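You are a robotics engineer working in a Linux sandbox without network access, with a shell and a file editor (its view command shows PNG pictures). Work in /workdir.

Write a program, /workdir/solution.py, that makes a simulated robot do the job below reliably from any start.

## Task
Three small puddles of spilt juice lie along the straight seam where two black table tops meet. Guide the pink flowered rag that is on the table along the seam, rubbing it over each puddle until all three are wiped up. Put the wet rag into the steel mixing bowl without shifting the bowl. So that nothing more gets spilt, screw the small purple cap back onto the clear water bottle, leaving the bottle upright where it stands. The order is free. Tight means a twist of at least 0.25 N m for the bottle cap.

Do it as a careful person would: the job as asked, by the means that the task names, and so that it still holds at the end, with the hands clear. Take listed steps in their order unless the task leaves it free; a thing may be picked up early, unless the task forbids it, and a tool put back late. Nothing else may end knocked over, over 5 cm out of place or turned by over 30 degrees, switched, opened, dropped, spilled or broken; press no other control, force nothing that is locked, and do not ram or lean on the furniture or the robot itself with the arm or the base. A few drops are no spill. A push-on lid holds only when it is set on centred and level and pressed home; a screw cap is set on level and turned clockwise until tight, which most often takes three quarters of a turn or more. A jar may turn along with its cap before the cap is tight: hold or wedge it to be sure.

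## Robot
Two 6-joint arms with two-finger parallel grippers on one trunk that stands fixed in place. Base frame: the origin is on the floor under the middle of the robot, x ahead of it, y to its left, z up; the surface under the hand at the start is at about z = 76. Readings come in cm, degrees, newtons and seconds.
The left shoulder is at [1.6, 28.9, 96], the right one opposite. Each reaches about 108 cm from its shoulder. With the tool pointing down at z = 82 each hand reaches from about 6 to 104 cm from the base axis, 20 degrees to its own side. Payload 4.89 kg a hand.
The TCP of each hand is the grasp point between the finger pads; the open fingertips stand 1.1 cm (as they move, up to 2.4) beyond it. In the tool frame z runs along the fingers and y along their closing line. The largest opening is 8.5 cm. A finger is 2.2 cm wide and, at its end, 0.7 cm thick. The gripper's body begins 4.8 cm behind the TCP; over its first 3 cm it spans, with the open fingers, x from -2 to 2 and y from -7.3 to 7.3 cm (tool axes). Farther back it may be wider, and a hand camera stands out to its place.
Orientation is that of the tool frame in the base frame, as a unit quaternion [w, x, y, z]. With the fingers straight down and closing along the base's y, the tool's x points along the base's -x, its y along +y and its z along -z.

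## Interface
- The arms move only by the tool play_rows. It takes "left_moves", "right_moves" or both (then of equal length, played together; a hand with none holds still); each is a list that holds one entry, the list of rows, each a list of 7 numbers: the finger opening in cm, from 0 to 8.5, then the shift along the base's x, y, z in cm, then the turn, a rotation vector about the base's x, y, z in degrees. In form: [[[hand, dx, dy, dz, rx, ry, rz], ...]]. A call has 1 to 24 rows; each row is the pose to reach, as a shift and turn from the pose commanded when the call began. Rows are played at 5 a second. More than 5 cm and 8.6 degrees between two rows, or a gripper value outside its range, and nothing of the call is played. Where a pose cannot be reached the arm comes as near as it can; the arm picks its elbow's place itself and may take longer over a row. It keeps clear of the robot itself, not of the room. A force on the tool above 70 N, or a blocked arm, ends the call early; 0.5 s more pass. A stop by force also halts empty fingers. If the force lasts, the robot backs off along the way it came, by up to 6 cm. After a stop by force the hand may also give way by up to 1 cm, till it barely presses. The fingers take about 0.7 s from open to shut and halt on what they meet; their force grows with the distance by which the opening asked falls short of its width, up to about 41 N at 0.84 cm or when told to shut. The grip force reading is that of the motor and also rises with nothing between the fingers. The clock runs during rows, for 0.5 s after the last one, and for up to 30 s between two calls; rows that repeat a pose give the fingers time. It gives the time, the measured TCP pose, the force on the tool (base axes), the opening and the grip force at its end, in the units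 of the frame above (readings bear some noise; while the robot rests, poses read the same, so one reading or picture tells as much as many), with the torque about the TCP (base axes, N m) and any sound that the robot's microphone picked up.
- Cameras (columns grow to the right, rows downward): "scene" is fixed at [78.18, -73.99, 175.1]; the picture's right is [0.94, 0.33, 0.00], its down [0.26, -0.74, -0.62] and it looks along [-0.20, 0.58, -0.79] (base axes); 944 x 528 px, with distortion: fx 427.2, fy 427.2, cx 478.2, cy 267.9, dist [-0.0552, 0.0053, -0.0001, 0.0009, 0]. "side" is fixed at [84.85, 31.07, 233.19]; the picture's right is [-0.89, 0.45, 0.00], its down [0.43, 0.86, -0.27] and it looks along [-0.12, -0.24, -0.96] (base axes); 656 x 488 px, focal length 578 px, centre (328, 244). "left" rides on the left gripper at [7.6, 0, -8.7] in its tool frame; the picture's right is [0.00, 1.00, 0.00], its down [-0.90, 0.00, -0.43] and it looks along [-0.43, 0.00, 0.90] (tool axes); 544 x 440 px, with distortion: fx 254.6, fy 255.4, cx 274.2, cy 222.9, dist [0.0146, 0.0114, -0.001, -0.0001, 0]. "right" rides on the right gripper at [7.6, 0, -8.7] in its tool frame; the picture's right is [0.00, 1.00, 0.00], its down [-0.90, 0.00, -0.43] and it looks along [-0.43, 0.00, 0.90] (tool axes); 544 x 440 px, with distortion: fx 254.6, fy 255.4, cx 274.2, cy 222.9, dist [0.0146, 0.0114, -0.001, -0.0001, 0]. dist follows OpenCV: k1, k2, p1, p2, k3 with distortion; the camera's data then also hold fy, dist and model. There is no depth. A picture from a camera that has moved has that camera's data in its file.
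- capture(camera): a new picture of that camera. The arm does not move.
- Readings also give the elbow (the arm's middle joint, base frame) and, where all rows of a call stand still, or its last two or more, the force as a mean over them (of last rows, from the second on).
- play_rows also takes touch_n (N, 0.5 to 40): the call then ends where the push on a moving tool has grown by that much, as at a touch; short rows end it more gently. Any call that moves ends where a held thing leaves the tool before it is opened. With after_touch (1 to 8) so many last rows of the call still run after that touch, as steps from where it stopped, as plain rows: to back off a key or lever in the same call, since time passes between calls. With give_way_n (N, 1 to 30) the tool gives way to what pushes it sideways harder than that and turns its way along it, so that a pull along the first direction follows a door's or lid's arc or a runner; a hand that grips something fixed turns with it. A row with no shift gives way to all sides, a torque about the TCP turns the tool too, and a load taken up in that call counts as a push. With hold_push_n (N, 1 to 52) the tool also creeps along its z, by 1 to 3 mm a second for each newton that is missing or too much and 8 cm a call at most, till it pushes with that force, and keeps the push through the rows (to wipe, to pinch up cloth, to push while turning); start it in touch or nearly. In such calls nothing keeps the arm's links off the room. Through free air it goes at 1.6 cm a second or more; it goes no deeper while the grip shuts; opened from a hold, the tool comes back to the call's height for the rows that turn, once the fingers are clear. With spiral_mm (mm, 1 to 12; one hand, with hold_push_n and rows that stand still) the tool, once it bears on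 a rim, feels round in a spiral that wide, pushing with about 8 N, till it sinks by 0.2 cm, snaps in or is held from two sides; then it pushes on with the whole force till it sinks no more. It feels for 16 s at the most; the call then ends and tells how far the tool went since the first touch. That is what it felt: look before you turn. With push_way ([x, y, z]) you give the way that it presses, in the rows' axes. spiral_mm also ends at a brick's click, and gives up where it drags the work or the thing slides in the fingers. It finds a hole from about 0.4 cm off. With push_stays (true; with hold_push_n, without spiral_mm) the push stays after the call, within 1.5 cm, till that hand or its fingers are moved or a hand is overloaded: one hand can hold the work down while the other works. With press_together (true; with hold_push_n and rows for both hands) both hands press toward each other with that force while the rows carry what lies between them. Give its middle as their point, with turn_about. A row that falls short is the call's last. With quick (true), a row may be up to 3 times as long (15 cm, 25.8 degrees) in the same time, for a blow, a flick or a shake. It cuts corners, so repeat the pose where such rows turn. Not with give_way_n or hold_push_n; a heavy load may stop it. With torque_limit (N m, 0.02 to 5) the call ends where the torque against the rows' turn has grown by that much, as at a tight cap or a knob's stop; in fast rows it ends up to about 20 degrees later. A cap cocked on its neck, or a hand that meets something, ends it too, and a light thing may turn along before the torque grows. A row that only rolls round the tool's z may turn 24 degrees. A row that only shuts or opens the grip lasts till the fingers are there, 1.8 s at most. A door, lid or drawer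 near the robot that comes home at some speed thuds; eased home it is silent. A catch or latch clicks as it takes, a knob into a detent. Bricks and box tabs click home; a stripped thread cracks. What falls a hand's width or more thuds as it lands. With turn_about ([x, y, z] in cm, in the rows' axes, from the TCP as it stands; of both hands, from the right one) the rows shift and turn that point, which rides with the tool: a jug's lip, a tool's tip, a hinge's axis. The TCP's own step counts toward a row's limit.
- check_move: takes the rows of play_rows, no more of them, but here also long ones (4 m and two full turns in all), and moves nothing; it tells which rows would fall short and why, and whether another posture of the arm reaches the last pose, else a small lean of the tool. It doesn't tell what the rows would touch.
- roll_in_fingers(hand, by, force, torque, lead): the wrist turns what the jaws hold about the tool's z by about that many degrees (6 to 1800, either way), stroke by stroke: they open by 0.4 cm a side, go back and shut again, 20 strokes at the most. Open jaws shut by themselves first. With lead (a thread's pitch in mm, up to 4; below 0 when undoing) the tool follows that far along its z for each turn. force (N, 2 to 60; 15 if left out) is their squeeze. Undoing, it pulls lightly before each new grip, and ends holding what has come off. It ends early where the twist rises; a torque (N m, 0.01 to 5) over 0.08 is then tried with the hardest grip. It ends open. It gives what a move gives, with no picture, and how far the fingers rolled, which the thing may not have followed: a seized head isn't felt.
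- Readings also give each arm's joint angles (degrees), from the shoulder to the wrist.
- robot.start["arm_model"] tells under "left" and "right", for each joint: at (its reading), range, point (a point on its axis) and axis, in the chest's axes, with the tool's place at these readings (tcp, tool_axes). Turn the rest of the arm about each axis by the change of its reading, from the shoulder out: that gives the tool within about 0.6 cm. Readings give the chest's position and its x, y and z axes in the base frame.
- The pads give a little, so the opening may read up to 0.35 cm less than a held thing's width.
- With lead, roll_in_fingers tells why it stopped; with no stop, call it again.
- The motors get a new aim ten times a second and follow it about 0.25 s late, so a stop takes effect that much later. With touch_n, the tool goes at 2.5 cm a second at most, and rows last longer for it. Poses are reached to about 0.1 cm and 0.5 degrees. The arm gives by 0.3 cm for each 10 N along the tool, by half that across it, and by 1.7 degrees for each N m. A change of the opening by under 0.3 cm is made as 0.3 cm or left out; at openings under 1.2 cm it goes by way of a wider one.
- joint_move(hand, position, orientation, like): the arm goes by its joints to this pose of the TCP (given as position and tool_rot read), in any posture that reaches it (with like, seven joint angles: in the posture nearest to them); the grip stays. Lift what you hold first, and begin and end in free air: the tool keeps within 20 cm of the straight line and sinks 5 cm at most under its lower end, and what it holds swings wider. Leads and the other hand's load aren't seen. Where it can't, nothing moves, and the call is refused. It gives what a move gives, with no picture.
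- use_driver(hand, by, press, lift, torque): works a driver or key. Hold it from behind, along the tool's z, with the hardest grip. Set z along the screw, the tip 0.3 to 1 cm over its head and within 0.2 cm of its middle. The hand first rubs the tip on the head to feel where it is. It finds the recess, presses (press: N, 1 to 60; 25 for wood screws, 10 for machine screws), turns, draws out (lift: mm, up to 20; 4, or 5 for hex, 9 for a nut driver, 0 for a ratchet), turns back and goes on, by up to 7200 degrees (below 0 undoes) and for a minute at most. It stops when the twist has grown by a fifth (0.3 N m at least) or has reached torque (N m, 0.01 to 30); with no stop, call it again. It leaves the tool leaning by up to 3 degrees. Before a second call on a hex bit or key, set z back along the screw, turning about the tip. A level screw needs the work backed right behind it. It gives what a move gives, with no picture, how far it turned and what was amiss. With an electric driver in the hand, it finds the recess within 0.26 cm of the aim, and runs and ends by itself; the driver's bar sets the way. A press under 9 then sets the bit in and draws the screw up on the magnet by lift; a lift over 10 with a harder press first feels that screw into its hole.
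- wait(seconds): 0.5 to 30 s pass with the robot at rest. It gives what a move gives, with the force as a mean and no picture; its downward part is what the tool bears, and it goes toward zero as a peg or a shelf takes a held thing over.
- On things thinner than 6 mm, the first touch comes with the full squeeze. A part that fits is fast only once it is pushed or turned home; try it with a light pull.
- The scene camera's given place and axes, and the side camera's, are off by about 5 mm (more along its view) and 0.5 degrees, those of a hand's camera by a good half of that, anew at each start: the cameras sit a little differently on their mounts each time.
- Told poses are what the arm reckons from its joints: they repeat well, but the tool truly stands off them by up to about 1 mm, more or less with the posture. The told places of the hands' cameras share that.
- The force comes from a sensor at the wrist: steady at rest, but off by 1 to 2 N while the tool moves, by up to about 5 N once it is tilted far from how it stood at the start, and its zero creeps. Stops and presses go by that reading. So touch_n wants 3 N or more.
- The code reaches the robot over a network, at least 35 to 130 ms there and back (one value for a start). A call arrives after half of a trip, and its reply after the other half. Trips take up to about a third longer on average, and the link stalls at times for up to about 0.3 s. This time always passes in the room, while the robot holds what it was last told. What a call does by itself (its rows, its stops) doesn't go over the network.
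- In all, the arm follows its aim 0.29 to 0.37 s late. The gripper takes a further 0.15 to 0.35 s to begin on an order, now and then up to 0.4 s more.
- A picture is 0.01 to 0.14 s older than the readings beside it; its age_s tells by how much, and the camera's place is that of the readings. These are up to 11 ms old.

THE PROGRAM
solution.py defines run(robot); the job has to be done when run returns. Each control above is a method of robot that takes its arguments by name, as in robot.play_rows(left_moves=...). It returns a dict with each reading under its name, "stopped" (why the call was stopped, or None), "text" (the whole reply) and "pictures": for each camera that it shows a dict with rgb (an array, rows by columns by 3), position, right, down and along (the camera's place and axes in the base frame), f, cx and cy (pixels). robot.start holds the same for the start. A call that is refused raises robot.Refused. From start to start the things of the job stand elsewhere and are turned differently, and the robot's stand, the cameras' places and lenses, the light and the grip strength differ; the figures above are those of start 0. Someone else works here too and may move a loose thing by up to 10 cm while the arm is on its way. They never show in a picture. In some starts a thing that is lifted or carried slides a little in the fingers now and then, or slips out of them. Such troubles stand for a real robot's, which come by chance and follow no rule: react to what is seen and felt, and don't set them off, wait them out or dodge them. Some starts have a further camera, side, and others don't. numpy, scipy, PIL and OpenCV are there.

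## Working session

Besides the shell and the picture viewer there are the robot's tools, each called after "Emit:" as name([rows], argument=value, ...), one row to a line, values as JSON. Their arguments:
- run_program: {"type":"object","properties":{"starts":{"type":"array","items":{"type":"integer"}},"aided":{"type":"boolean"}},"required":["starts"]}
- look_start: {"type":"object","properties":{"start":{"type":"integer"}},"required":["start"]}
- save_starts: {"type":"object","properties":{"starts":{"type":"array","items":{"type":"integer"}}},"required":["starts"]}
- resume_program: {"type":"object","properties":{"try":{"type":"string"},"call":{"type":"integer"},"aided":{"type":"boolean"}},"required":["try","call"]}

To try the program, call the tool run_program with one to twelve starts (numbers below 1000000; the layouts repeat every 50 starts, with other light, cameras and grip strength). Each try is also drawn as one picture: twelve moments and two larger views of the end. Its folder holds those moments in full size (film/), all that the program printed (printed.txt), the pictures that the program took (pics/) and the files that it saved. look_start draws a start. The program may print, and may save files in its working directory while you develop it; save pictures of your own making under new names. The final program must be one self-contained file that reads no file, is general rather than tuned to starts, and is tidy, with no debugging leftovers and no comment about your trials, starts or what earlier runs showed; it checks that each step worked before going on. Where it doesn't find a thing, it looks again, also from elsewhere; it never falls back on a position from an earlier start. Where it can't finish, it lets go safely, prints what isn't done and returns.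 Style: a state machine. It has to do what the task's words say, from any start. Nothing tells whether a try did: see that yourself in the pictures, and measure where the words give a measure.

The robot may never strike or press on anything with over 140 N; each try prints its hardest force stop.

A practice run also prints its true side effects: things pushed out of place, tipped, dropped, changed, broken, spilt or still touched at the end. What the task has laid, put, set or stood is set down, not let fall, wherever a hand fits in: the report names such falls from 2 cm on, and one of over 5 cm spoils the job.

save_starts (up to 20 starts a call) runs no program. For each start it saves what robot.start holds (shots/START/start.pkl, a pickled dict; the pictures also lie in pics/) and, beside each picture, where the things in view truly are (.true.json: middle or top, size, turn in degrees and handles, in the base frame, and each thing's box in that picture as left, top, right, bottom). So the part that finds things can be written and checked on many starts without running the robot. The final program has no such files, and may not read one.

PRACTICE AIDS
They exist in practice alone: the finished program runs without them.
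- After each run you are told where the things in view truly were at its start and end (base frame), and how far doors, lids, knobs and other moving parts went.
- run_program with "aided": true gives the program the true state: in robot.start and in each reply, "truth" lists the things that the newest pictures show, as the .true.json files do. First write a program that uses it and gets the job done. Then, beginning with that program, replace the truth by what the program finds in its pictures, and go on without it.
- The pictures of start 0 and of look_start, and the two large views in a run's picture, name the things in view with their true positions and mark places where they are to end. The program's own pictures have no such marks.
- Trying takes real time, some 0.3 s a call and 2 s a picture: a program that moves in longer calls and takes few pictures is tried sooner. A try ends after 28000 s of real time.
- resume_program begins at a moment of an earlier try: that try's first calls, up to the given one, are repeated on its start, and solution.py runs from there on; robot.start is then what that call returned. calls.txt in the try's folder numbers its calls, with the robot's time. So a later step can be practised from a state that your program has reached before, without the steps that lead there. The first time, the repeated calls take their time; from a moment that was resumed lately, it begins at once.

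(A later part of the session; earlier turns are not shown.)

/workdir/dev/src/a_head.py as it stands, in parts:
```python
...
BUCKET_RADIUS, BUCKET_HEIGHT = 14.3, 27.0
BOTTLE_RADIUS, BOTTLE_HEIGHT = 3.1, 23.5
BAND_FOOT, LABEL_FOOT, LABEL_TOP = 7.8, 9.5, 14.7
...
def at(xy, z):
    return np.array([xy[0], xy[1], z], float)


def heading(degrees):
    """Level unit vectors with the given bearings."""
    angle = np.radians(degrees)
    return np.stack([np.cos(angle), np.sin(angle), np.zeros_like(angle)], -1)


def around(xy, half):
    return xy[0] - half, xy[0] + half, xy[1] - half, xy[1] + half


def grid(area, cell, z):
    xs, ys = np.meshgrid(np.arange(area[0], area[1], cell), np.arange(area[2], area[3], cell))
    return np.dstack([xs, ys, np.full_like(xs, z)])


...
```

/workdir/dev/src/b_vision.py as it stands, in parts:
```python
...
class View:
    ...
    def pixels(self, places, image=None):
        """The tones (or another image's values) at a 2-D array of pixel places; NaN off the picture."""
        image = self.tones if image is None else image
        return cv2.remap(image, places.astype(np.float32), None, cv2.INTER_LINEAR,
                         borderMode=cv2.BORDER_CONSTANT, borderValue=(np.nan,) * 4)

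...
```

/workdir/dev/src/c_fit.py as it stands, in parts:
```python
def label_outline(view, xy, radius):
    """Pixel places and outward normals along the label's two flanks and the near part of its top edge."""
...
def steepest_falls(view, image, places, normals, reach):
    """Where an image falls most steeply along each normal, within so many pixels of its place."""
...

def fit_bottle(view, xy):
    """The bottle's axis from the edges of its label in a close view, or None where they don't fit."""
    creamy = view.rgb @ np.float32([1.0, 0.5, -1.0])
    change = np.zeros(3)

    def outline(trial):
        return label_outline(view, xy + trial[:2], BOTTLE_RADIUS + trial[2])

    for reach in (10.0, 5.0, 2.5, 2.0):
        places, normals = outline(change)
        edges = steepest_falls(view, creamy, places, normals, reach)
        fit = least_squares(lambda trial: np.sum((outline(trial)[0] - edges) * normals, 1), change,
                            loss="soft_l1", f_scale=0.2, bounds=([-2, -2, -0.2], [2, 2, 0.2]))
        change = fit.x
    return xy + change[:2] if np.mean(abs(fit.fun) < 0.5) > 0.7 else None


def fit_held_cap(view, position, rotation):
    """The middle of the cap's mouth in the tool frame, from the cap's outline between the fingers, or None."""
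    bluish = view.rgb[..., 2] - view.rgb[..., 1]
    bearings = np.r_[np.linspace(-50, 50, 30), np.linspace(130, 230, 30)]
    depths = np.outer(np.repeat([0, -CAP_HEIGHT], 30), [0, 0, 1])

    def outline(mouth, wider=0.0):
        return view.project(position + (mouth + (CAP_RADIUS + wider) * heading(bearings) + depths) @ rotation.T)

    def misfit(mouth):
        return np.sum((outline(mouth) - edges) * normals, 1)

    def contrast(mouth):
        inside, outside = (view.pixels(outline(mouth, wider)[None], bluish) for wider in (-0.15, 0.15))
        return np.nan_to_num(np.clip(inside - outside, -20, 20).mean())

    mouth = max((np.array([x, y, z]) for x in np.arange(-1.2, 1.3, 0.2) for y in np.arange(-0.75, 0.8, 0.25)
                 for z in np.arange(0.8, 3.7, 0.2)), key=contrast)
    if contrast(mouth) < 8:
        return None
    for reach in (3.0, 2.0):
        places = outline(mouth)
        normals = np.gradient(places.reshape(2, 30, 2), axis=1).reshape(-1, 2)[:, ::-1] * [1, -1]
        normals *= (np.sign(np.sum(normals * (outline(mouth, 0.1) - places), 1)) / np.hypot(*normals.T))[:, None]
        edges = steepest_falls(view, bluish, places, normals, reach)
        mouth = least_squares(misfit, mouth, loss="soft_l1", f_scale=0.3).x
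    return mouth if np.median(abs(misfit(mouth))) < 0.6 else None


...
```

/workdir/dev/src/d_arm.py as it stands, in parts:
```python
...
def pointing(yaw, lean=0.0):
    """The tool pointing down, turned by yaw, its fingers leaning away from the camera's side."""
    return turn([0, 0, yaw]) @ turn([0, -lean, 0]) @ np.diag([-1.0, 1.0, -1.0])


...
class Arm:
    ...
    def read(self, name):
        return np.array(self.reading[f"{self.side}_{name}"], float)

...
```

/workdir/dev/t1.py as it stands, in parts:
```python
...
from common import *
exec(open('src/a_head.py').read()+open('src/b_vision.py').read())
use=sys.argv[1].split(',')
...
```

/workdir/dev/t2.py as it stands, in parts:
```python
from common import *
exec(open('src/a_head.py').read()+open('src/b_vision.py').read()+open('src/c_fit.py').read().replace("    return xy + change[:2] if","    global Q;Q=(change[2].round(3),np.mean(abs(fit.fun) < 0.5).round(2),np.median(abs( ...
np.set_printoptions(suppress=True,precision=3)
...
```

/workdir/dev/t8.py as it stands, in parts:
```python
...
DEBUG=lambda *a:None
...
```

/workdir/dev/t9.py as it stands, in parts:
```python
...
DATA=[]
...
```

```bash
cd /workdir/runs; cut -c1-260 021_start18/log.txt | head -80
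```

```text
   TRUTH  ('water bott', [87.1, 46.2, 87.8], 30.0, 0) ('bottle cap', [87.1, 46.2, 99.2], -137.0, 0)
---- 0 62 0.28
[1] 170.5 l 4x[0.0, 0.0, 0.0, 0.0, 0.0, 0.0, 0.0]  -> [87.06, 46.09, 102.79] yaw 125.7 lean [-0.0, -0.3] F [0.2, 0.6, -0.6] T [-0.1, 0.04, -0.02] w 0.0 g 18.8 
[2] 171.5 l 1x[0.0, 0.01, -0.07, 0.11, 0.26, -0.02, -5.74]  -> [86.99, 45.98, 102.95] yaw 120.0 lean [0.3, 0.2] F [0.7, 0.7, -0.1] T [-0.1, 0.14, -0.02] w 0.0 g 18.8 
[3] 172.4 l 1x[0.0, 0.08, 0.04, -0.05, 0.0, 0.0, 0.0]  -> [87.11, 46.05, 102.92] yaw 120.1 lean [0.3, 0.2] F [0.4, 0.5, 1.0] T [-0.08, 0.07, -0.03] w 0.0 g 18.9 
[4] 174.7 l 9x[0.0, 0.0, 0.0, -1.2, 0.0, 0.0, 0.0] {'touch_n': 3} -> [87.12, 46.02, 102.29] yaw 120.1 lean [0.3, 0.2] F [1.0, 0.1, 1.3] T [-0.01, 0.16, -0.03] w 0.0 g 14.6 STOP stopped in row 8 (left hand): the force on the tool changed by as much as was asked
top -0.2099999999999994
[5] 176.0 l 3x[0.0, -0.06, -0.01, -0.99, -0.24, 0.27, 0.0] {'turn_about': [0, 0, -2.3]} -> [87.05, 46.08, 102.25] yaw 120.2 lean [0.5, -0.0] F [1.0, 0.2, 17.3] T [-0.07, 0.07, -0.04] w 0.0 g 14.4 
[6] 177.3 l 3x[0.0, -0.0, -0.06, -0.99, 0.03, 0.51, 0.0] {'turn_about': [0, 0, -2.3]} -> [87.14, 46.01, 102.2] yaw 120.1 lean [0.5, 0.1] F [-0.1, 0.9, 33.3] T [-0.03, 0.14, -0.04] w 0.0 g 14.1 
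[7] 178.7 l 3x[0.0, -0.09, 0.0, -0.99, -0.13, 0.47, 0.0] {'turn_about': [0, 0, -2.3]} -> [87.1, 45.99, 102.18] yaw 120.1 lean [0.4, 0.2] F [1.2, 1.4, 49.6] T [-0.07, 0.18, -0.04] w 0.0 g 13.9 
[8] 180.0 l 3x[0.0, -0.05, 0.02, -0.68, -0.18, 0.37, 0.0] {'turn_about': [0, 0, -2.3]} -> [87.05, 46.02, 102.19] yaw 120.2 lean [0.4, -0.1] F [0.4, 1.0, 61.9] T [-0.01, 0.01, -0.02] w 0.0 g 14.1 
[9] 181.6 l 5x[0.0, 0.0, 0.0, 0.0, 0.0, 0.0, -20.0] {'torque_limit': 0.28} -> [87.21, 46.05, 102.27] yaw 108.6 lean [0.4, 0.4] F [0.1, -0.5, 3.8] T [0.04, 0.12, -0.07] w 0.0 g 14.4 STOP stopped in row 4 (left hand): the torque grew by the amount asked; the com
   TRUTH  ('water bott', [87.2, 46.2, 87.8], 30.0, 0) ('bottle cap', [87.3, 46.2, 99.2], -148.0, 0)
[10] 183.1 l 3x[0.0, -0.14, -0.03, 0.68, -0.4, 0.43, 0.0]  -> [87.13, 45.98, 102.6] yaw 108.6 lean [-0.1, 0.1] F [0.0, -0.6, -1.0] T [0.1, 0.02, -0.02] w 0.0 g 18.4 
[11] 184.3 l 2x[0.0, -0.06, 0.04, 0.35, -0.07, -0.09, 0.0]  -> [87.01, 46.02, 103.04] yaw 108.6 lean [-0.1, 0.1] F [0.4, 0.7, 0.0] T [-0.1, 0.05, -0.03] w 0.0 g 18.5 
   TRUTH  ('water bott', [87.2, 46.2, 87.8], 30.0, 0) ('bottle cap', [87.2, 46.2, 99.2], -148.0, 0)
---- 0 62 0.32
[12] 185.7 l 2x[0.0, 0.06, 0.0, -0.14, -0.06, -0.1, 11.45]  -> [87.16, 46.1, 102.83] yaw 120.1 lean [-0.3, 0.0] F [0.4, -0.4, -0.6] T [0.05, 0.06, -0.02] w 0.0 g 18.2 
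[13] 186.6 l 1x[0.0, -0.09, -0.08, 0.07, 0.0, 0.0, 0.0]  -> [87.01, 46.0, 102.92] yaw 120.1 lean [-0.1, 0.1] F [0.0, 0.2, -0.3] T [-0.01, 0.0, -0.05] w 0.0 g 18.8 
[14] 188.7 l 9x[0.0, 0.0, 0.0, -1.2, 0.0, 0.0, 0.0] {'touch_n': 3} -> [87.03, 46.0, 102.27] yaw 120.1 lean [-0.1, 0.1] F [-0.1, 0.2, 1.4] T [-0.04, -0.01, 0.0] w 0.0 g 14.7 STOP stopped in row 7 (left hand): the force on the tool changed by as much as was aske
top -0.23000000000000964
[15] 190.1 l 3x[0.0, 0.04, 0.02, -0.99, -0.06, -0.1, -0.0] {'turn_about': [0, 0, -2.3]} -> [87.04, 46.0, 102.23] yaw 120.1 lean [0.3, -0.2] F [-0.7, 0.9, 17.2] T [-0.05, 0.03, 0.0] w 0.0 g 13.7 
[16] 191.4 l 3x[0.0, 0.01, 0.03, -0.99, 0.17, 0.3, 0.0] {'turn_about': [0, 0, -2.3]} -> [87.05, 46.03, 102.21] yaw 120.1 lean [0.8, -0.0] F [-1.6, 0.6, 32.5] T [-0.02, 0.05, -0.01] w 0.0 g 14.6 
[17] 192.8 l 3x[0.0, -0.01, -0.01, -0.99, 0.05, 0.77, 0.0] {'turn_about': [0, 0, -2.3]} -> [87.13, 45.99, 102.18] yaw 120.1 lean [0.3, 0.2] F [-2.3, -0.3, 50.3] T [0.06, 0.06, -0.02] w 0.0 g 14.7 
[18] 194.1 l 3x[0.0, -0.07, 0.02, -0.64, -0.24, 0.27, 0.0] {'turn_about': [0, 0, -2.3]} -> [87.08, 46.02, 102.17] yaw 120.1 lean [0.6, 0.3] F [-1.4, -0.8, 59.4] T [0.07, 0.08, -0.01] w 0.0 g 13.6 
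[19] 195.4 l 3x[0.0, -0.04, -0.01, -0.14, -0.32, 0.58, 0.0] {'turn_about': [0, 0, -2.3]} -> [87.07, 46.04, 102.16] yaw 120.2 lean [-0.1, 0.1] F [-0.7, -0.8, 61.3] T [0.02, 0.05, -0.01] w 0.0 g 14.2 
[20] 196.6 l 5x[0.0, 0.0, 0.0, 0.0, 0.0, 0.0, -20.0] {'torque_limit': 0.32} -> [87.2, 46.13, 102.23] yaw 116.0 lean [-0.1, -0.1] F [0.1, -0.2, 4.0] T [-0.03, 0.09, -0.05] w 0.0 g 13.9 STOP stopped in row 3 (left hand): the torque grew by the amount asked; the 
   TRUTH  ('water bott', [87.3, 46.2, 87.8], 32.0, 0) ('bottle cap', [87.3, 46.2, 99.1], -149.0, 0)
[21] 198.1 l 3x[0.0, -0.13, -0.11, 0.72, 0.1, -0.06, 0.0]  -> [87.14, 46.0, 102.68] yaw 116.0 lean [-0.1, -0.1] F [0.5, 0.0, -0.5] T [0.0, 0.12, -0.03] w 0.0 g 18.4 
[22] 199.1 l 1x[0.0, -0.07, 0.02, 0.27, 0.1, -0.06, 0.0]  -> [87.03, 46.04, 102.98] yaw 116.0 lean [-0.1, -0.1] F [0.1, 0.1, -0.8] T [-0.01, 0.03, -0.05] w 0.0 g 18.4 
   TRUTH  ('water bott', [87.2, 46.1, 87.8], 32.0, 0) ('bottle cap', [87.2, 46.1, 99.2], -149.0, 0)
---- 0 62 0.36
[23] 200.2 l 1x[0.0, 0.04, -0.02, -0.08, 0.1, -0.06, 4.01]  -> [87.03, 46.02, 102.84] yaw 120.3 lean [0.1, 0.4] F [0.6, 0.1, 0.1] T [-0.03, 0.11, -0.04] w 0.0 g 18.8 
[24] 202.3 l 9x[0.0, 0.0, 0.0, -1.2, 0.0, 0.0, 0.0] {'touch_n': 3} -> [87.04, 45.99, 102.26] yaw 120.3 lean [0.0, 0.3] F [0.4, 0.5, 1.3] T [-0.07, 0.09, -0.01] w 0.0 g 13.8 STOP stopped in row 7 (left hand): the force on the tool changed by as much as was aske
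top -0.24000000000000055
[25] 203.8 l 3x[0.0, 0.03, 0.02, -0.99, -0.26, 0.01, 0.0] {'turn_about': [0, 0, -2.3]} -> [87.1, 46.06, 102.24] yaw 120.2 lean [0.5, -0.0] F [-0.5, -0.4, 17.0] T [0.02, 0.14, -0.03] w 0.0 g 14.5 
[26] 205.1 l 3x[0.0, -0.05, -0.04, -0.99, 0.03, 0.51, 0.0] {'turn_about': [0, 0, -2.3]} -> [87.12, 46.02, 102.21] yaw 120.3 lean [0.4, 0.2] F [-1.2, -0.3, 32.3] T [0.02, 0.12, -0.04] w 0.0 g 14.6 
[27] 206.5 l 3x[0.0, -0.07, -0.01, -0.99, -0.18, 0.37, 0.0] {'turn_about': [0, 0, -2.3]} -> [87.1, 46.0, 102.17] yaw 120.3 lean [0.4, 0.2] F [-0.8, -0.2, 49.8] T [0.05, 0.17, -0.03] w 0.0 g 14.2 
[28] 207.8 l 3x[0.0, -0.05, 0.01, -0.67, -0.18, 0.37, 0.0] {'turn_about': [0, 0, -2.3]} -> [87.06, 46.0, 102.16] yaw 120.3 lean [0.7, 0.3] F [-0.1, -0.2, 59.6] T [0.05, 0.22, -0.03] w 0.0 g 14.7 
[29] 209.2 l 3x[0.0, -0.02, 0.01, -0.13, -0.27, 0.68, 0.0] {'turn_about': [0, 0, -2.3]} -> [87.08, 46.03, 102.16] yaw 120.3 lean [0.1, -0.1] F [-1.1, -0.4, 63.9] T [-0.02, 0.03, -0.01] w 0.0 g 13.8 
[30] 210.4 l 5x[0.0, 0.0, 0.0, 0.0, 0.0, 0.0, -20.0] {'torque_limit': 0.36} -> [87.2, 46.03, 102.26] yaw 117.1 lean [-0.1, 0.1] F [-0.6, 0.3, 5.3] T [-0.14, 0.0, -0.05] w 0.0 g 13.8 STOP stopped in row 3 (left hand): the torque grew by the amount asked; the co
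   TRUTH  ('water bott', [87.4, 46.1, 87.8], 34.0, 0) ('bottle cap', [87.4, 46.2, 99.2], -147.0, 0)
[31] 211.8 l 3x[0.0, -0.13, -0.01, 0.69, -0.06, -0.1, -0.0]  -> [87.16, 46.12, 102.62] yaw 117.1 lean [-0.2, 0.1] F [1.3, -0.2, -0.3] T [0.01, 0.2, -0.02] w 0.0 g 18.8 
[32] 213.0 l 2x[0.0, -0.09, -0.1, 0.33, -0.12, -0.2, -0.0]  -> [87.03, 46.05, 102.93] yaw 117.1 lean [-0.2, 0.1] F [1.1, 0.3, -0.6] T [-0.04, 0.18, -0.03] w 0.0 g 18.7 
   TRUTH  ('water bott', [87.3, 46.1, 87.8], 34.0, 0) ('bottle cap', [87.3, 46.1, 99.2], -147.0, 0)
---- 0.6 58 0.36
[33] 215.1 l 4x[0.6, 0.0, 0.0, 0.0, 0.0, 0.0, 0.0]  -> [87.04, 46.05, 103.02] yaw 117.1 lean [0.3, -0.0] F [0.8, 0.1, -0.2] T [-0.02, 0.14, -0.04] w 0.61 g 0.0 
[34] 216.1 l 1x[0.6, 0.03, -0.03, -0.12, 0.02, 0.26, 2.93]  -> [87.13, 46.01, 102.9] yaw 119.6 lean [-0.3, 0.2] F [0.4, 0.2, -0.1] T [-0.02, 0.11, -0.05] w 0.61 g 0.1 
[35] 217.1 l 1x[0.6, -0.06, 0.01, 0.0, 0.0, 0.0, 0.0]  -> [87.02, 46.04, 102.94] yaw 119.6 lean [-0.4, 0.1] F [0.7, 0.5, -0.1] T [-0.08, 0.14, -0.04] w 0.61 g 0.0 
[36] 219.1 l 9x[0.6, 0.0, 0.0, -1.2, 0.0, 0.0, 0.0] {'touch_n': 3} -> [87.02, 46.02, 102.31] yaw 119.6 lean [-0.4, 0.1] F [0.9, 0.3, 1.3] T [-0.05, 0.16, -0.02] w 0.61 g 0.0 STOP stopped in row 7 (left hand): the force on the tool changed by as much as was ask
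top -0.1900000000000034
[37] 220.4 l 3x[0.6, 0.06, -0.0, -0.99, -0.07, -0.35, -0.0] {'turn_about': [0, 0, -2.3]} -> [87.07, 46.02, 102.27] yaw 119.6 lean [0.5, -0.0] F [-1.4, 0.7, 16.8] T [-0.02, 0.1, -0.04] w 0.61 g 0.1 
[38] 221.9 l 3x[0.6, -0.02, 0.0, -0.99, 0.03, 0.51, 0.0] {'turn_about': [0, 0, -2.3]} -> [87.1, 46.06, 102.25] yaw 119.6 lean [0.4, 0.2] F [-0.9, 0.0, 32.4] T [0.0, 0.2, -0.02] w 0.61 g 0.1 
[39] 223.3 l 3x[0.6, -0.05, -0.05, -0.99, -0.18, 0.37, 0.0] {'turn_about': [0, 0, -2.3]} -> [87.07, 46.04, 102.22] yaw 119.7 lean [0.7, 0.0] F [-0.6, 0.8, 48.5] T [-0.02, 0.28, -0.01] w 0.65 g 0.8 
[40] 224.6 l 3x[0.6, -0.03, -0.02, -0.52, -0.01, 0.67, 0.0] {'turn_about': [0, 0, -2.3]} -> [87.06, 45.94, 102.18] yaw 119.7 lean [0.4, 0.2] F [-0.4, 1.3, 57.9] T [0.04, 0.19, -0.02] w 0.68 g 1.8 
[41] 225.8 l 5x[0.6, 0.0, 0.0, 0.0, 0.0, 0.0, -20.0] {'torque_limit': 0.36} -> [87.13, 45.98, 102.28] yaw 116.7 lean [0.4, 0.3] F [1.0, 0.2, 5.1] T [-0.09, 0.28, -0.02] w 0.61 g 0.3 STOP stopped in row 3 (left hand): the torque grew by the amount asked; the co
   TRUTH  ('water bott', [87.4, 46.1, 87.8], 35.0, 0) ('bottle cap', [87.5, 46.1, 99.2], -150.0, 0)
[42] 227.3 l 3x[0.6, -0.06, 0.04, 0.67, -0.27, 0.44, 0.0]  -> [87.17, 46.09, 102.62] yaw 116.5 lean [-0.3, -0.1] F [0.6, 0.0, 0.2] T [-0.01, 0.13, -0.04] w 0.61 g 0.2 
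[43] 228.4 l 2x[0.6, -0.1, -0.07, 0.33, 0.07, -0.32, 0.16]  -> [87.03, 46.02, 103.04] yaw 116.5 lean [-0.3, 0.0] F [0.3, 1.1, -0.4] T [-0.15, 0.06, -0.02] w 0.61 g 0.1 
   TRUTH  ('water bott', [87.4, 46.0, 87.8], 35.0, 0) ('bottle cap', [87.4, 46.0, 99.1], -150.0, 0)
---- 1.0 52 0.36
[44] 230.3 l 4x[1.0, 0.0, 0.0, 0.0, 0.0, 0.0, 0.0]  -> [87.02, 46.02, 103.03] yaw 116.5 lean [0.2, -0.3] F [0.5, 0.8, -0.3] T [-0.1, 0.09, -0.02] w 1.01 g 0.0 
[45] 231.3 l 1x[1.0, 0.05, 0.0, -0.13, 0.27, 0.24, 3.5]  -> [87.07, 46.09, 102.82] yaw 120.1 lean [-0.1, 0.3] F [0.0, 0.1, 0.4] T [-0.02, 0.02, -0.05] w 1.01 g 0.0 
[46] 232.2 l 1x[1.0, -0.0, -0.07, 0.08, 0.0, 0.0, 0.0]  -> [87.15, 45.94, 102.94] yaw 120.0 lean [-0.1, 0.3] F [0.8, 0.0, -0.4] T [-0.01, 0.14, -0.02] w 1.01 g 0.1 
[47] 233.1 l 1x[1.0, -0.08, 0.08, -0.04, 0.0, 0.0, 0.0]  -> [87.01, 46.0, 102.96] yaw 120.0 lean [-0.1, 0.3] F [0.7, 0.5, -0.4] T [-0.09, 0.13, -0.02] w 1.01 g 0.0 
[48] 235.3 l 9x[1.0, 0.0, 0.0, -1.2, 0.0, 0.0, 0.0] {'touch_n': 3} -> [87.02, 46.04, 102.3] yaw 120.0 lean [-0.1, 0.3] F [0.7, 0.1, 0.9] T [-0.02, 0.12, -0.04] w 1.01 g 0.1 STOP stopped in row 8 (left hand): the force on the tool changed by as much as was aske
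top -0.2000000000000085
[49] 236.7 l 3x[1.0, 0.05, -0.03, -0.99, -0.31, -0.08, -0.0] {'turn_about': [0, 0, -2.3]} -> [87.03, 46.05, 102.26] yaw 120.0 lean [0.4, 0.0] F [0.0, -0.1, 16.9] T [0.06, 0.16, -0.04] w 1.01 g 0.0 
[50] 238.0 l 3x[1.0, 0.02, -0.03, -0.99, -0.03, 0.41, 0.0] {'turn_about': [0, 0, -2.3]} -> [87.1, 46.04, 102.23] yaw 120.0 lean [0.3, 0.1] F [-1.5, -0.4, 33.5] T [0.07, 0.09, -0.03] w 1.04 g 0.8 
[51] 240.0 l 3x[1.0, -0.05, -0.02, -0.99, -0.08, 0.31, 0.0] {'turn_about': [0, 0, -2.3]} -> [87.13, 46.0, 102.21] yaw 120.1 lean [0.2, 0.1] F [-1.8, 1.2, 50.5] T [-0.05, 0.15, -0.03] w 0.97 g 13.4 
[52] 241.9 l 5x[1.0, 0.0, 0.0, 0.0, 0.0, 0.0, -20.0] {'torque_limit': 0.36} -> [87.22, 46.06, 102.3] yaw 109.3 lean [0.6, 0.1] F [0.3, 0.4, 3.2] T [-0.06, 0.17, -0.03] w 0.43 g 0.0 STOP stopped in row 4 (left hand): the torque grew by the amount asked; the com
   TRUTH  ('water bott', [87.6, 46.1, 87.8], 33.0, 1) ('bottle cap', [87.7, 46.1, 99.2], -152.0, 1)
[53] 243.4 l 3x[1.0, -0.15, -0.04, 0.65, -0.11, 0.64, -0.0]  -> [87.15, 46.02, 102.63] yaw 109.2 lean [0.2, -0.1] F [0.8, 0.4, 0.2] T [-0.07, 0.13, -0.04] w 1.04 g 0.1 
[54] 244.6 l 2x[1.0, -0.08, 0.0, 0.32, 0.13, 0.19, 0.07]  -> [87.03, 46.05, 102.99] yaw 109.2 lean [-0.3, -0.1] F [0.6, 0.5, -0.5] T [-0.08, 0.11, -0.03] w 1.04 g 0.0 
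   TRUTH  ('water bott', [87.4, 46.0, 87.8], 33.0, 0) ('bottle cap', [87.4, 46.0, 99.1], -152.0, 0)
---- 1.0 60 0.4
[55] 246.0 l 2x[1.0, 0.04, -0.03, -0.09, 0.08, -0.31, 10.78]  -> [87.13, 46.02, 102.9] yaw 119.9 lean [0.0, 0.3] F [0.5, -0.3, -1.0] T [0.04, 0.06, -0.05] w 1.04 g 0.1 
[56] 246.9 l 1x[1.0, -0.06, 0.0, 0.0, 0.0, 0.0, 0.0]  -> [87.04, 46.03, 102.97] yaw 120.0 lean [0.3, 0.2] F [1.2, -0.2, -0.5] T [0.03, 0.17, -0.05] w 1.04 g 0.1 
[57] 248.9 l 9x[1.0, 0.0, 0.0, -1.2, 0.0, 0.0, 0.0] {'touch_n': 3} -> [87.0, 45.93, 102.29] yaw 120.0 lean [0.3, 0.2] F [1.0, -0.4, 1.5] T [0.06, 0.17, -0.02] w 1.04 g 0.1 STOP stopped in row 7 (left hand): the force on the tool changed by as much as was asked
top -0.2099999999999994
```

```bash
cd /workdir/runs; sed -n '/===== seat_cap/,$p' 015_start0/log.txt | cut -c1-250 | head -90
```

```text
===== seat_cap
[57] 89.2 l 4x[0.0, -0.6, -0.37, -0.58, -0.15, -0.06, -29.85]  -> [87.25, 36.15, 102.39] yaw 130.3 lean [0.1, -0.2] F [0.3, -0.2, -0.8] T [0.03, 0.06, 0.0] w 3.04 g 40.9 
[58] 90.1 l 1x[0.0, -0.1, 0.01, 0.01, 0.0, 0.0, 0.0]  -> [87.13, 36.15, 102.35] yaw 130.4 lean [0.1, -0.2] F [0.2, 0.1, -0.4] T [-0.03, 0.04, 0.0] w 3.04 g 40.7 
[59] 92.8 l 18x[0.0, 0.0, 0.0, -1.8, 0.0, 0.0, 0.0] {'touch_n': 3} -> [87.1, 36.24, 101.7] yaw 130.4 lean [0.1, -0.2] F [0.3, 0.0, 0.1] T [0.02, 0.04, -0.01] w 3.04 g 40.7 STOP stopped in row 11 (left hand): the force on the tool changed by as much a
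[60] capture left ('spare flower', [91.3, -47.1, 76.7], None, None) ('steel mixing', [60.2, -11.1, 82.2], -50.0, 0) ('water bottle', [87.2, 36.1, 87.8], 38.0, 0) ('bottle cap', [87.1, 36.2, 100.2], 130.0, 0)
held [-0.048 -0.56   2.197] [-0.047 -0.582  2.466] [0.093 0.    2.439]
peck [ 0. -0.] [-0.045  0.075 -0.03 ] True
[61] 94.0 l 1x[0.0, 0.0, 0.0, 0.43, 0.0, 0.0, 0.0]  -> [87.1, 36.2, 102.07] yaw 130.4 lean [0.1, -0.2] F [0.1, 0.2, -1.0] T [-0.04, 0.02, -0.02] w 3.04 g 40.7 
[62] 94.9 l 1x[0.0, 0.06, -0.05, 0.06, 0.15, 0.06, -0.35]  -> [87.15, 36.1, 102.17] yaw 129.9 lean [0.0, -0.3] F [-0.2, 0.4, -0.5] T [-0.06, -0.01, 0.0] w 3.04 g 40.4 
[63] 95.8 l 1x[0.0, 0.01, 0.05, -0.04, 0.0, 0.0, 0.0]  -> [87.15, 36.11, 102.18] yaw 129.9 lean [0.0, -0.3] F [-0.1, 0.6, -0.1] T [-0.09, 0.0, 0.0] w 3.04 g 40.4 
[64] 96.7 l 1x[0.0, 0.01, 0.04, -0.05, 0.0, 0.0, 0.0]  -> [87.18, 36.23, 102.07] yaw 129.9 lean [0.0, -0.3] F [-0.4, -0.2, -0.1] T [0.03, -0.06, -0.01] w 3.04 g 41.1 
[65] 97.6 l 1x[0.0, -0.02, -0.08, 0.06, 0.0, 0.0, 0.0]  -> [87.14, 36.11, 102.14] yaw 129.9 lean [0.0, -0.3] F [-0.5, -0.1, -0.5] T [-0.01, -0.08, -0.02] w 3.04 g 40.7 
[66] 98.5 l 1x[0.0, 0.02, 0.04, -0.01, 0.0, 0.0, 0.0]  -> [87.14, 36.13, 102.13] yaw 129.9 lean [0.0, -0.3] F [-0.1, -0.4, -0.2] T [0.03, -0.01, -0.03] w 3.04 g 40.8 
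[67] 100.5 l 18x[0.0, 0.0, 0.0, -1.8, 0.0, 0.0, 0.0] {'touch_n': 3} -> [87.12, 36.21, 101.68] yaw 129.9 lean [0.0, -0.3] F [-0.1, -0.1, 0.4] T [0.02, -0.01, 0.0] w 3.04 g 41.2 STOP stopped in row 7 (left hand): the force on the tool changed by as muc
[68] capture left ('spare flower', [91.3, -47.1, 76.7], None, None) ('steel mixing', [60.2, -11.1, 82.2], -50.0, 0) ('water bottle', [87.2, 36.1, 87.8], 38.0, 0) ('bottle cap', [87.1, 36.2, 100.2], 130.0, 0)
held [-0.05  -0.566  2.166] [-0.048 -0.56   2.197] [0.092 0.    2.17 ]
peck [ 0.01 -0.01] [-0.027  0.04  -0.05 ] True
[69] 101.7 l 1x[0.0, 0.0, 0.0, 0.45, 0.0, 0.0, 0.0]  -> [87.11, 36.22, 102.08] yaw 129.9 lean [0.0, -0.3] F [-0.6, -0.3, -0.7] T [0.06, -0.08, -0.02] w 3.04 g 40.8 
[70] 102.6 l 1x[0.0, 0.06, -0.09, 0.05, 0.26, 0.01, 0.05]  -> [87.15, 36.08, 102.19] yaw 129.9 lean [-0.1, 0.3] F [0.0, 0.0, -1.5] T [0.01, 0.04, -0.02] w 3.04 g 41.0 
[71] 103.5 l 1x[0.0, 0.02, 0.05, -0.06, 0.0, 0.0, 0.0]  -> [87.27, 36.11, 102.09] yaw 129.9 lean [-0.2, 0.2] F [0.6, -0.1, -1.2] T [0.0, 0.1, -0.03] w 3.04 g 41.0 
[72] 104.4 l 1x[0.0, -0.1, 0.02, 0.04, 0.0, 0.0, 0.0]  -> [87.13, 36.16, 102.15] yaw 129.9 lean [-0.2, 0.2] F [0.3, 0.2, -0.7] T [-0.02, 0.04, 0.0] w 3.04 g 41.0 
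[73] 105.3 l 1x[0.0, 0.04, -0.03, -0.02, 0.0, 0.0, 0.0]  -> [87.14, 36.14, 102.15] yaw 129.9 lean [-0.1, 0.3] F [-0.1, 0.3, -0.7] T [-0.04, -0.03, 0.0] w 3.04 g 40.7 
[74] 109.1 l 18x[0.0, 0.0, 0.0, -1.8, 0.0, 0.0, 0.0] {'touch_n': 3} -> [87.15, 36.17, 100.92] yaw 129.9 lean [-0.1, 0.3] F [0.3, 0.5, 0.2] T [-0.08, 0.07, 0.0] w 3.04 g 40.7 STOP stopped in row 16 (left hand): the force on the tool changed by as much
[75] capture left ('spare flower', [91.3, -47.1, 76.7], None, None) ('steel mixing', [60.2, -11.1, 82.2], -50.0, 0) ('water bottle', [87.1, 36.2, 87.8], 38.0, 0) ('bottle cap', [87.1, 36.2, 99.4], 130.0, 0)
held [-0.075 -0.564  2.163] [-0.048 -0.56   2.197] [0.092 0.    2.17 ]
peck [ 0.02 -0.03] [-0.002  0.022 -0.811] True
===== start_thread
[76] 111.6 l 8x[0.0, 0.0, 0.0, 0.0, 0.0, 0.0, 0.0] {'hold_push_n': 12.0} -> [87.15, 36.13, 100.91] yaw 129.9 lean [0.1, 0.3] F [-0.1, 1.6, 12.3] T [-0.08, 0.14, 0.0] w 3.04 g 40.7 
[77] 115.6 l 16x[0.0, 0.0, 0.0, 0.0, 0.0, 0.0, -80.0] {'hold_push_n': 12.0, 'torque_limit': 0.15, 'turn_about': [0.06432137287822597, -0.0584230155688707, -2.1705613963547017]} -> [87.26, 36.13, 100.81] yaw 49.9 lean [0.3, 0.4] F [-0.9, 1.0, 11.5] T 
[78] 117.5 l 6x[0.0, 0.0, 0.0, 0.0, 0.0, 0.0, 0.0] {'hold_push_n': 1.5} -> [87.25, 36.13, 100.82] yaw 49.8 lean [0.2, 0.4] F [-0.4, 0.8, 2.3] T [-0.05, 0.15, 0.0] w 3.04 g 40.7 
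[79] 119.4 l 4x[3.8, 0.0, 0.0, 0.0, 0.0, 0.0, 0.0]  -> [87.31, 36.12, 100.73] yaw 49.8 lean [0.2, 0.4] F [0.6, 0.4, -0.3] T [-0.07, 0.09, -0.01] w 3.85 g 0.1 
[80] 120.3 l 1x[3.8, -0.11, -0.01, 2.18, -0.35, 0.22, -0.0]  -> [87.19, 36.1, 102.93] yaw 49.8 lean [-0.1, -0.3] F [0.6, 0.5, -1.2] T [-0.08, 0.07, -0.02] w 3.85 g 0.0 
===== run_down
[81] 122.4 l 4x[1.5, 0.0, 0.0, 0.0, 0.0, 0.0, 0.0]  -> [87.18, 36.08, 102.97] yaw 49.8 lean [-0.1, -0.3] F [0.1, 0.1, -1.5] T [-0.04, 0.01, -0.03] w 1.57 g 0.0 
[82] 125.9 l 14x[1.5, 0.02, 0.03, -0.11, 0.31, 0.22, 110.2]  -> [87.16, 36.13, 102.89] yaw 160.1 lean [-0.1, -0.1] F [-0.2, -0.1, -0.9] T [0.0, -0.03, -0.02] w 1.57 g 0.1 
[83] 127.7 l 9x[1.5, 0.0, 0.0, -1.2, 0.0, 0.0, 0.0] {'touch_n': 3} -> [87.19, 36.15, 102.47] yaw 160.0 lean [-0.0, -0.1] F [-0.1, 0.0, 0.3] T [0.03, -0.01, 0.0] w 1.57 g 0.0 STOP stopped in row 6 (left hand): the force on the tool changed by as much 
top 0.009999999999985243
[84] 130.1 l 8x[1.5, 0.0, 0.0, 0.0, 0.0, 0.0, 0.0] {'hold_push_n': 20} -> [87.15, 36.13, 102.42] yaw 160.0 lean [0.5, 0.0] F [-0.2, 0.1, 19.0] T [0.04, -0.01, 0.0] w 1.57 g 0.6 
[85] 131.4 l 3x[1.5, 0.04, -0.02, 0.0, -0.03, 0.47, 0.0] {'hold_push_n': 20, 'turn_about': [0, 0, -2.3]} -> [87.26, 36.13, 102.4] yaw 160.0 lean [-0.2, 0.2] F [-0.2, -0.3, 17.8] T [0.02, 0.1, 0.0] w 1.57 g 0.5 
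[86] 133.9 l 7x[1.5, 0.0, 0.0, 0.0, 0.0, 0.0, -35.0] {'hold_push_n': 20, 'torque_limit': 0.1} -> [87.21, 36.11, 102.36] yaw 125.2 lean [0.2, 0.3] F [-0.6, 0.5, 21.0] T [0.0, 0.13, 0.04] w 1.57 g 0.6 
[87] 136.0 l 7x[1.5, 0.0, 0.0, 0.0, 0.0, 0.0, -35.0] {'hold_push_n': 20, 'torque_limit': 0.1} -> [87.18, 36.17, 102.34] yaw 90.6 lean [0.2, 0.5] F [-0.1, -0.5, 20.5] T [0.06, 0.2, 0.04] w 1.57 g 0.6 
[88] 138.1 l 7x[1.5, 0.0, 0.0, 0.0, 0.0, 0.0, -35.0] {'hold_push_n': 20, 'torque_limit': 0.1} -> [87.17, 36.19, 102.3] yaw 55.1 lean [0.6, 0.4] F [-0.7, 0.9, 19.9] T [-0.01, 0.14, 0.03] w 1.57 g 1.0 
[89] 140.2 l 7x[1.5, 0.0, 0.0, 0.0, 0.0, 0.0, -35.0] {'hold_push_n': 20, 'torque_limit': 0.1} -> [87.24, 36.15, 102.28] yaw 20.5 lean [0.7, 0.5] F [-0.3, 1.5, 18.5] T [0.0, 0.23, 0.0] w 1.57 g 1.4 
run down 219.50200489492553 0.0
[90] 142.1 l 6x[1.5, 0.0, 0.0, 0.0, 0.03, -0.47, -0.0] {'hold_push_n': 3, 'turn_about': [0, 0, -2.3]} -> [87.21, 36.14, 102.33] yaw 20.0 lean [0.6, 0.6] F [-0.2, 0.7, 3.4] T [-0.06, 0.06, -0.01] w 1.57 g 0.2 
[91] 143.2 l 2x[1.5, -0.01, -0.03, 0.58, -0.57, 0.6, -0.0]  -> [87.17, 36.16, 102.68] yaw 20.0 lean [0.4, -0.2] F [0.8, -0.1, -1.2] T [-0.02, 0.12, -0.01] w 1.57 g 0.1 
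[92] 144.1 l 1x[1.5, 0.03, -0.05, 0.23, 0.17, 0.38, -0.0]  -> [87.22, 36.03, 102.85] yaw 19.9 lean [-0.2, 0.1] F [0.1, -0.1, -0.9] T [-0.01, 0.03, -0.02] w 1.57 g 0.1 
===== run_down
[93] 148.4 l 18x[1.5, -0.02, 0.08, 0.01, 0.27, -0.2, 140.08]  -> [87.2, 36.12, 102.95] yaw 160.0 lean [-0.1, 0.1] F [0.5, 0.5, -0.3] T [-0.04, 0.06, -0.01] w 1.57 g 0.1 
[94] 150.7 l 9x[1.5, 0.0, 0.0, -1.2, 0.0, 0.0, 0.0] {'touch_n': 3} -> [87.24, 36.13, 102.31] yaw 160.0 lean [-0.1, 0.1] F [0.2, 0.5, 0.6] T [-0.06, 0.06, 0.0] w 1.57 g 0.1 STOP stopped in row 8 (left hand): the force on the tool changed by as much as
top -0.15000000000001135
[95] 152.9 l 8x[1.5, 0.0, 0.0, 0.0, 0.0, 0.0, 0.0] {'hold_push_n': 20} -> [87.2, 36.09, 102.25] yaw 160.0 lean [0.4, 0.2] F [0.3, 0.2, 19.3] T [0.02, 0.09, 0.0] w 1.57 g 0.8 
[96] 154.2 l 3x[1.5, -0.01, 0.01, 0.0, -0.17, 0.38, 0.0] {'hold_push_n': 20, 'turn_about': [0, 0, -2.3]} -> [87.21, 36.13, 102.26] yaw 160.3 lean [0.1, -0.0] F [0.6, -0.1, 19.1] T [0.03, 0.03, -0.03] w 1.57 g 0.1 
[97] 156.5 l 7x[1.5, 0.0, 0.0, 0.0, 0.0, 0.0, -35.0] {'hold_push_n': 20, 'torque_limit': 0.1} -> [87.25, 36.12, 102.26] yaw 128.7 lean [0.1, 0.3] F [-0.2, -0.3, 2.4] T [-0.06, 0.03, -0.03] w 1.57 g 0.1 STOP stopped in row 7 (left hand): the torque gr
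run down 250.80159096166983 -0.03
[98] 158.4 l 6x[1.5, 0.0, 0.0, 0.0, 0.17, -0.38, -0.0] {'hold_push_n': 3, 'turn_about': [0, 0, -2.3]} -> [87.2, 36.09, 102.27] yaw 128.7 lean [0.7, 0.4] F [0.0, 0.2, 3.1] T [-0.07, 0.05, -0.01] w 1.57 g 0.6 
[99] 159.7 l 3x[1.5, 0.0, 0.02, 0.64, -0.42, 0.71, -0.0]  -> [87.2, 36.1, 102.78] yaw 128.7 lean [-0.3, 0.1] F [0.5, -0.1, -1.1] T [0.01, 0.1, -0.03] w 1.57 g 0.1 
===== tighten
[100] 161.8 l 4x[0.0, 0.0, 0.0, 0.0, 0.0, 0.0, 0.0]  -> [87.2, 36.1, 102.75] yaw 128.7 lean [-0.3, 0.1] F [0.4, 0.1, -1.4] T [-0.02, 0.08, -0.03] w 0.0 g 32.9 
[101] 162.9 l 2x[0.0, 0.0, 0.01, 0.11, -0.17, -0.3, -8.71]  -> [87.2, 36.17, 102.9] yaw 119.7 lean [0.2, 0.1] F [0.2, 0.0, -1.0] T [0.01, 0.05, -0.01] w 0.0 g 32.5 
[102] 165.0 l 9x[0.0, 0.0, 0.0, -1.2, 0.0, 0.0, 0.0] {'touch_n': 3} -> [87.24, 36.11, 102.23] yaw 119.9 lean [0.1, 0.2] F [1.1, -0.2, 0.0] T [0.01, 0.18, -0.01] w 0.0 g 31.2 STOP stopped in row 8 (left hand): the force on the tool changed by as much 
top -0.23000000000000964
[103] 167.3 l 8x[0.0, 0.0, 0.0, 0.0, 0.0, 0.0, 0.0] {'hold_push_n': 20} -> [87.26, 36.11, 102.19] yaw 119.9 lean [0.7, 0.3] F [0.4, -0.2, 19.8] T [0.06, 0.23, 0.0] w 0.0 g 31.1 
[104] 168.6 l 3x[0.0, -0.08, -0.01, 0.0, -0.27, 0.68, 0.0] {'hold_push_n': 20, 'turn_about': [0, 0, -2.3]} -> [87.24, 36.15, 102.19] yaw 119.9 lean [-0.0, -0.3] F [0.4, -0.1, 19.5] T [0.0, 0.09, -0.03] w 0.0 g 30.6 
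[105] 170.9 l 8x[0.0, 0.0, 0.0, 0.0, 0.0, 0.0, 0.0] {'hold_push_n': 36} -> [87.24, 36.12, 102.17] yaw 119.9 lean [0.4, -0.1] F [0.2, 0.0, 35.6] T [0.09, 0.16, -0.02] w 0.0 g 30.4 
[106] 172.2 l 3x[0.0, -0.05, -0.01, 0.0, 0.07, 0.35, 0.0] {'hold_push_n': 36, 'turn_about': [0, 0, -2.3]} -> [87.16, 36.14, 102.16] yaw 119.9 lean [0.4, -0.1] F [1.1, 0.3, 35.4] T [-0.02, 0.13, -0.02] w 0.0 g 30.6 
[107] 174.5 l 8x[0.0, 0.0, 0.0, 0.0, 0.0, 0.0, 0.0] {'hold_push_n': 50} -> [87.16, 36.15, 102.14] yaw 119.9 lean [0.9, -0.0] F [0.7, -0.1, 49.7] T [0.06, 0.13, 0.0] w 0.0 g 30.9 
[108] 175.8 l 3x[0.0, 0.01, -0.04, 0.0, 0.0, 0.92, 0.0] {'hold_push_n': 50, 'turn_about': [0, 0, -2.3]} -> [87.21, 36.09, 102.11] yaw 119.9 lean [-0.1, 0.1] F [0.5, 0.5, 48.5] T [0.0, 0.04, 0.01] w 0.0 g 30.7 
[109] 177.1 l 3x[0.0, 0.0, 0.0, 0.0, 0.0, 0.0, -5.0] {'hold_push_n': 50} -> [87.23, 36.1, 102.11] yaw 115.3 lean [-0.3, 0.0] F [0.6, 0.5, 49.6] T [-0.02, 0.1, 0.21] w 0.0 g 31.5 
[110] 178.4 l 3x[0.0, 0.0, 0.0, 0.0, 0.0, 0.0, -5.0] {'hold_push_n': 50} -> [87.24, 36.13, 102.1] yaw 110.6 lean [0.0, -0.0] F [-0.5, 0.2, 49.9] T [0.01, 0.01, 0.27] w 0.0 g 30.8 
[111] 179.7 l 3x[0.0, 0.0, 0.0, 0.0, 0.0, 0.0, -5.0] {'hold_push_n': 50} -> [87.24, 36.08, 102.1] yaw 105.4 lean [-0.5, 0.3] F [0.8, 0.4, 50.6] T [-0.01, 0.06, 0.28] w 0.0 g 31.5 
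[112] 181.0 l 3x[0.0, 0.0, 0.0, 0.0, 0.0, 0.0, -5.0] {'hold_push_n': 50} -> [87.25, 36.07, 102.1] yaw 100.5 lean [-0.5, 0.5] F [1.4, 0.1, 50.0] T [-0.04, 0.09, 0.29] w 0.0 g 30.8 
[113] 182.4 l 3x[0.0, 0.0, 0.0, 0.0, 0.0, 0.0, -5.0] {'hold_push_n': 50} -> [87.31, 36.07, 102.14] yaw 95.5 lean [-0.1, 0.7] F [0.8, 0.3, 49.6] T [-0.17, 0.02, 0.32] w 0.0 g 31.2 
twists [0.22 0.28 0.29 0.3  0.33]
[114] 184.3 l 6x[0.0, 0.0, 0.0, 0.0, 0.19, -1.96, -0.0] {'hold_push_n': 3, 'turn_about': [0, 0, -2.3]} -> [87.22, 36.05, 102.22] yaw 94.9 lean [0.2, 0.7] F [0.9, -0.3, 5.9] T [0.01, 0.03, -0.02] w 0.0 g 31.6 
[115] 185.6 l 3x[0.0, -0.02, 0.06, 0.69, -0.74, 0.21, 0.0]  -> [87.11, 36.14, 102.62] yaw 94.9 lean [-0.2, -0.0] F [-0.5, 0.2, -0.7] T [-0.03, -0.06, -0.01] w 0.0 g 33.1 
[116] 186.7 l 2x[0.0, 0.09, -0.03, 0.29, 0.01, -0.16, 0.0]  -> [87.22, 36.07, 102.88] yaw 94.9 lean [-0.2, 0.1] F [0.5, 0.6, -0.5] T [-0.08, 0.09, 0.01] w 0.0 g 32.7 
===== check_cap
[117] 187.6 l 1x[0.0, 0.0, -3.0, 0.3, -0.08, -0.24, -4.94]  -> [87.19, 33.11, 103.24] yaw 90.0 lean [0.6, -0.2] F [0.7, 0.5, -0.7] T [-0.06, 0.12, -0.02] w 0.0 g 32.5 
[118] 189.7 l 4x[5.2, 0.0, 0.0, 0.0, 0.0, 0.0, 0.0]  -> [87.24, 33.09, 103.2] yaw 90.0 lean [0.5, -0.2] F [-0.1, 0.0, -0.8] T [0.01, -0.01, -0.01] w 5.25 g 0.1 
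[119] capture left ('spare flower', [91.3, -47.1, 76.7], None, None) ('steel mixing', [60.2, -11.1, 82.2], -50.0, 0) ('water bottle', [87.3, 36.2, 87.8], 30.0, 0) ('bottle cap', [87.3, 36.2, 99.2], -136.0, 0)
check cap [87.937 36.598] 0.9921875
[120] 190.9 l 2x[5.2, 0.0, -8.0, 0.0, 0.0, 0.0, 0.0]  -> [87.19, 25.08, 103.21] yaw 90.0 lean [0.5, -0.2] F [0.8, -0.3, -0.6] T [0.02, 0.13, -0.01] w 5.25 g 0.1 
```

```bash
cd /workdir/dev; cp -r src src_v1; python3 - <<'P'
import re
def sub(path, old, new, count=1):
    s=open(path).read()
    assert s.count(old)>=1,(path,old)
    s=s.replace(old,new,count); open(path,'w').write(s)
sub('src/a_head.py','BOTTLE_RADIUS, BOTTLE_HEIGHT = 3.1, 23.5','BOTTLE_RADIUS, BOTTLE_HEIGHT = 3.25, 23.5')
s=open('src/c_fit.py').read()
i=s.index('def fit_bottle'); j=s.index('def fit_held_cap')
s=s[:i]+'''def fit_bottle(view, near):
    """The bottle's axis from the edges of its label in a close view, or None where they don't fit."""
    creamy = view.rgb @ np.float32([0.3, 1.0, -0.9])

    def contrast(xy):
        places, normals = label_outline(view, xy, BOTTLE_RADIUS)
        inside, outside = view.pixels(np.array([places - 2 * normals, places + 2 * normals]), creamy)
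        return np.nan_to_num(np.clip(inside - outside, -15, 15)).mean()

    def misfit(shape):
        return np.sum((label_outline(view, shape[:2], shape[2])[0] - edges) * normals, 1)

    shape = at(max(grid(around(near, 3), 0.2, 0)[..., :2].reshape(-1, 2), key=contrast), BOTTLE_RADIUS)
    bounds = shape - [1.5, 1.5, 0.2], shape + [1.5, 1.5, 0.2]
    for reach in (5.0, 2.5, 2.0):
        places, normals = label_outline(view, shape[:2], shape[2])
        edges = steepest_falls(view, creamy, places, normals, reach)
        shape = least_squares(misfit, shape, loss="soft_l1", f_scale=0.2, bounds=bounds).x
    DEBUG("   label", shape, np.mean(abs(misfit(shape)) < 0.5), contrast(shape[:2]))
    return shape[:2] if np.mean(abs(misfit(shape)) < 0.5) > 0.55 and contrast(shape[:2]) > 7 else None


'''+s[j:]
open('src/c_fit.py','w').write(s)
P
cat > t12.py <<'P'
from t9 import *
import t8,time
rng=np.random.default_rng(0)
last=[]
t8.DEBUG=lambda *a:last.append(a)
errs=[];out=[]
t0=time.time();n=0
for run,seat,grp in DATA:
    E=[];P=[]
    for yaw,v in grp:
        p0=fit_bottle(v,seat); q0=last[-1][2:]; n+=1
        if p0 is None: print('none',run,yaw,q0); continue
        E.append(np.c_[np.eye(2),pointing(yaw)[:2,:2]]);P.append(p0)
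        out.append((0,0,1,*q0))
        for d in (1,2.3,5,8):
            p=fit_bottle(v,seat+d*heading(rng.uniform(0,360))[:2]); n+=1
            out.append((d,np.linalg.norm(last[-1][1][:2]-p0),p is not None,*last[-1][2:]))
    if len(P)>=3:
        E=np.vstack(E);P=np.concatenate(P);s=np.linalg.lstsq(E,P,rcond=None)[0]
        errs.append(seat-s[:2]); print(run,errs[-1].round(2),s[2:].round(2),abs(E@s-P).max().round(2))
print((time.time()-t0)/n,'s each'); errs=np.array(errs); print(errs.mean(0),errs.std(0))
out=np.array(out)
for d in (0,1,2.3,5,8):
    o=out[out[:,0]==d]; bad=o[:,1]>.2
    print(d,'converged',(1-bad.mean()).round(2),'accepted bad',o[bad,2].sum(),'good min',o[~bad,3:].min(0) if (~bad).any() else '', 'bad',o[bad,3:][np.argsort(-o[bad,4])][:5].round(2).tolist(), o[bad,3].max() if bad.any() else '')
P
python3 t12.py; cat t1.py | head -50
```

```text
015_start0 [-0.01  0.02] [-0.35 -0.57] 0.05
015_start11 [-0.01  0.1 ] [-0.42  0.36] 0.05
015_start12 [ 0.03 -0.05] [-0.26 -0.09] 0.02
015_start15 [-0.03  0.19] [-0.57  0.05] 0.04
015_start15 [-0.03  0.18] [-0.58  0.08] 0.04
015_start15 [-0.04  0.18] [-0.57  0.08] 0.05
015_start15 [-0.02  0.17] [-0.57  0.06] 0.05
015_start15 [-0.03  0.17] [-0.57  0.07] 0.05
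015_start15 [-0.03  0.17] [-0.57  0.05] 0.03
015_start18 [-0.03 -0.01] [-0.22 -0.25] 0.04
015_start26 [-0.02  0.14] [-0.31 -0.15] 0.02
015_start3 [0.08 0.01] [-0.41  0.09] 0.04
015_start31 [-0.01  0.05] [-0.64 -0.14] 0.05
015_start38 [0.01 0.03] [-0.36  0.37] 0.04
015_start49 [-0.01 -0.01] [-0.18  0.14] 0.05
015_start6 [-0.08  0.16] [-0.33  0.03] 0.05
015_start8 [-0.08  0.12] [-0.17 -0.31] 0.02
0.1900346089811886 s each
[-0.01800855  0.09525256] [0.03477885 0.08058598]
0 converged 1.0 accepted bad 0.0 good min [0.65       8.45169735] bad [] 
1 converged 1.0 accepted bad 0.0 good min [0.63333333 8.54665947] bad [] 
2.3 converged 1.0 accepted bad 0.0 good min [0.63333333 8.5768919 ] bad [] 
5 converged 0.0 accepted bad 4.0 good min  bad [[0.25, 12.2], [0.58, 11.52], [0.62, 10.88], [0.55, 10.45], [0.55, 10.39]] 0.65
8 converged 0.0 accepted bad 6.0 good min  bad [[0.65, 12.19], [0.65, 11.5], [0.58, 11.16], [0.52, 10.97], [0.58, 10.92]] 0.65
import sys,time,warnings
from common import *
exec(open('src/a_head.py').read()+open('src/b_vision.py').read())
use=sys.argv[1].split(',')
def e(a,b): return '  -- ' if a is None else f'{np.linalg.norm(a-b):5.1f}'
for n in range(50):
    s,t=load(n);t0=time.time()
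    V=[View(pics(s)[c]) for c in use]
    off=np.array(t['water bottle']['centre'][:2])-[87.2,41.1]
    pu=find_puddles(V)
    print(n,'pud',None if pu is None else np.round(pu-off,1).tolist(),'rag',e(find_rag(V),off+[91.3,-42.1]),'bowl',e(find_bowl(V),np.array(t['steel mixing bowl']['centre'][:2])),
      'buck',e(find_bucket(V),off+[55.6,50.3]),'cap',e(find_cap(V),off+[57,22]),'bot',e(find_bottle(V),off+[87.2,41.1]),round(time.time()-t0,1))
```

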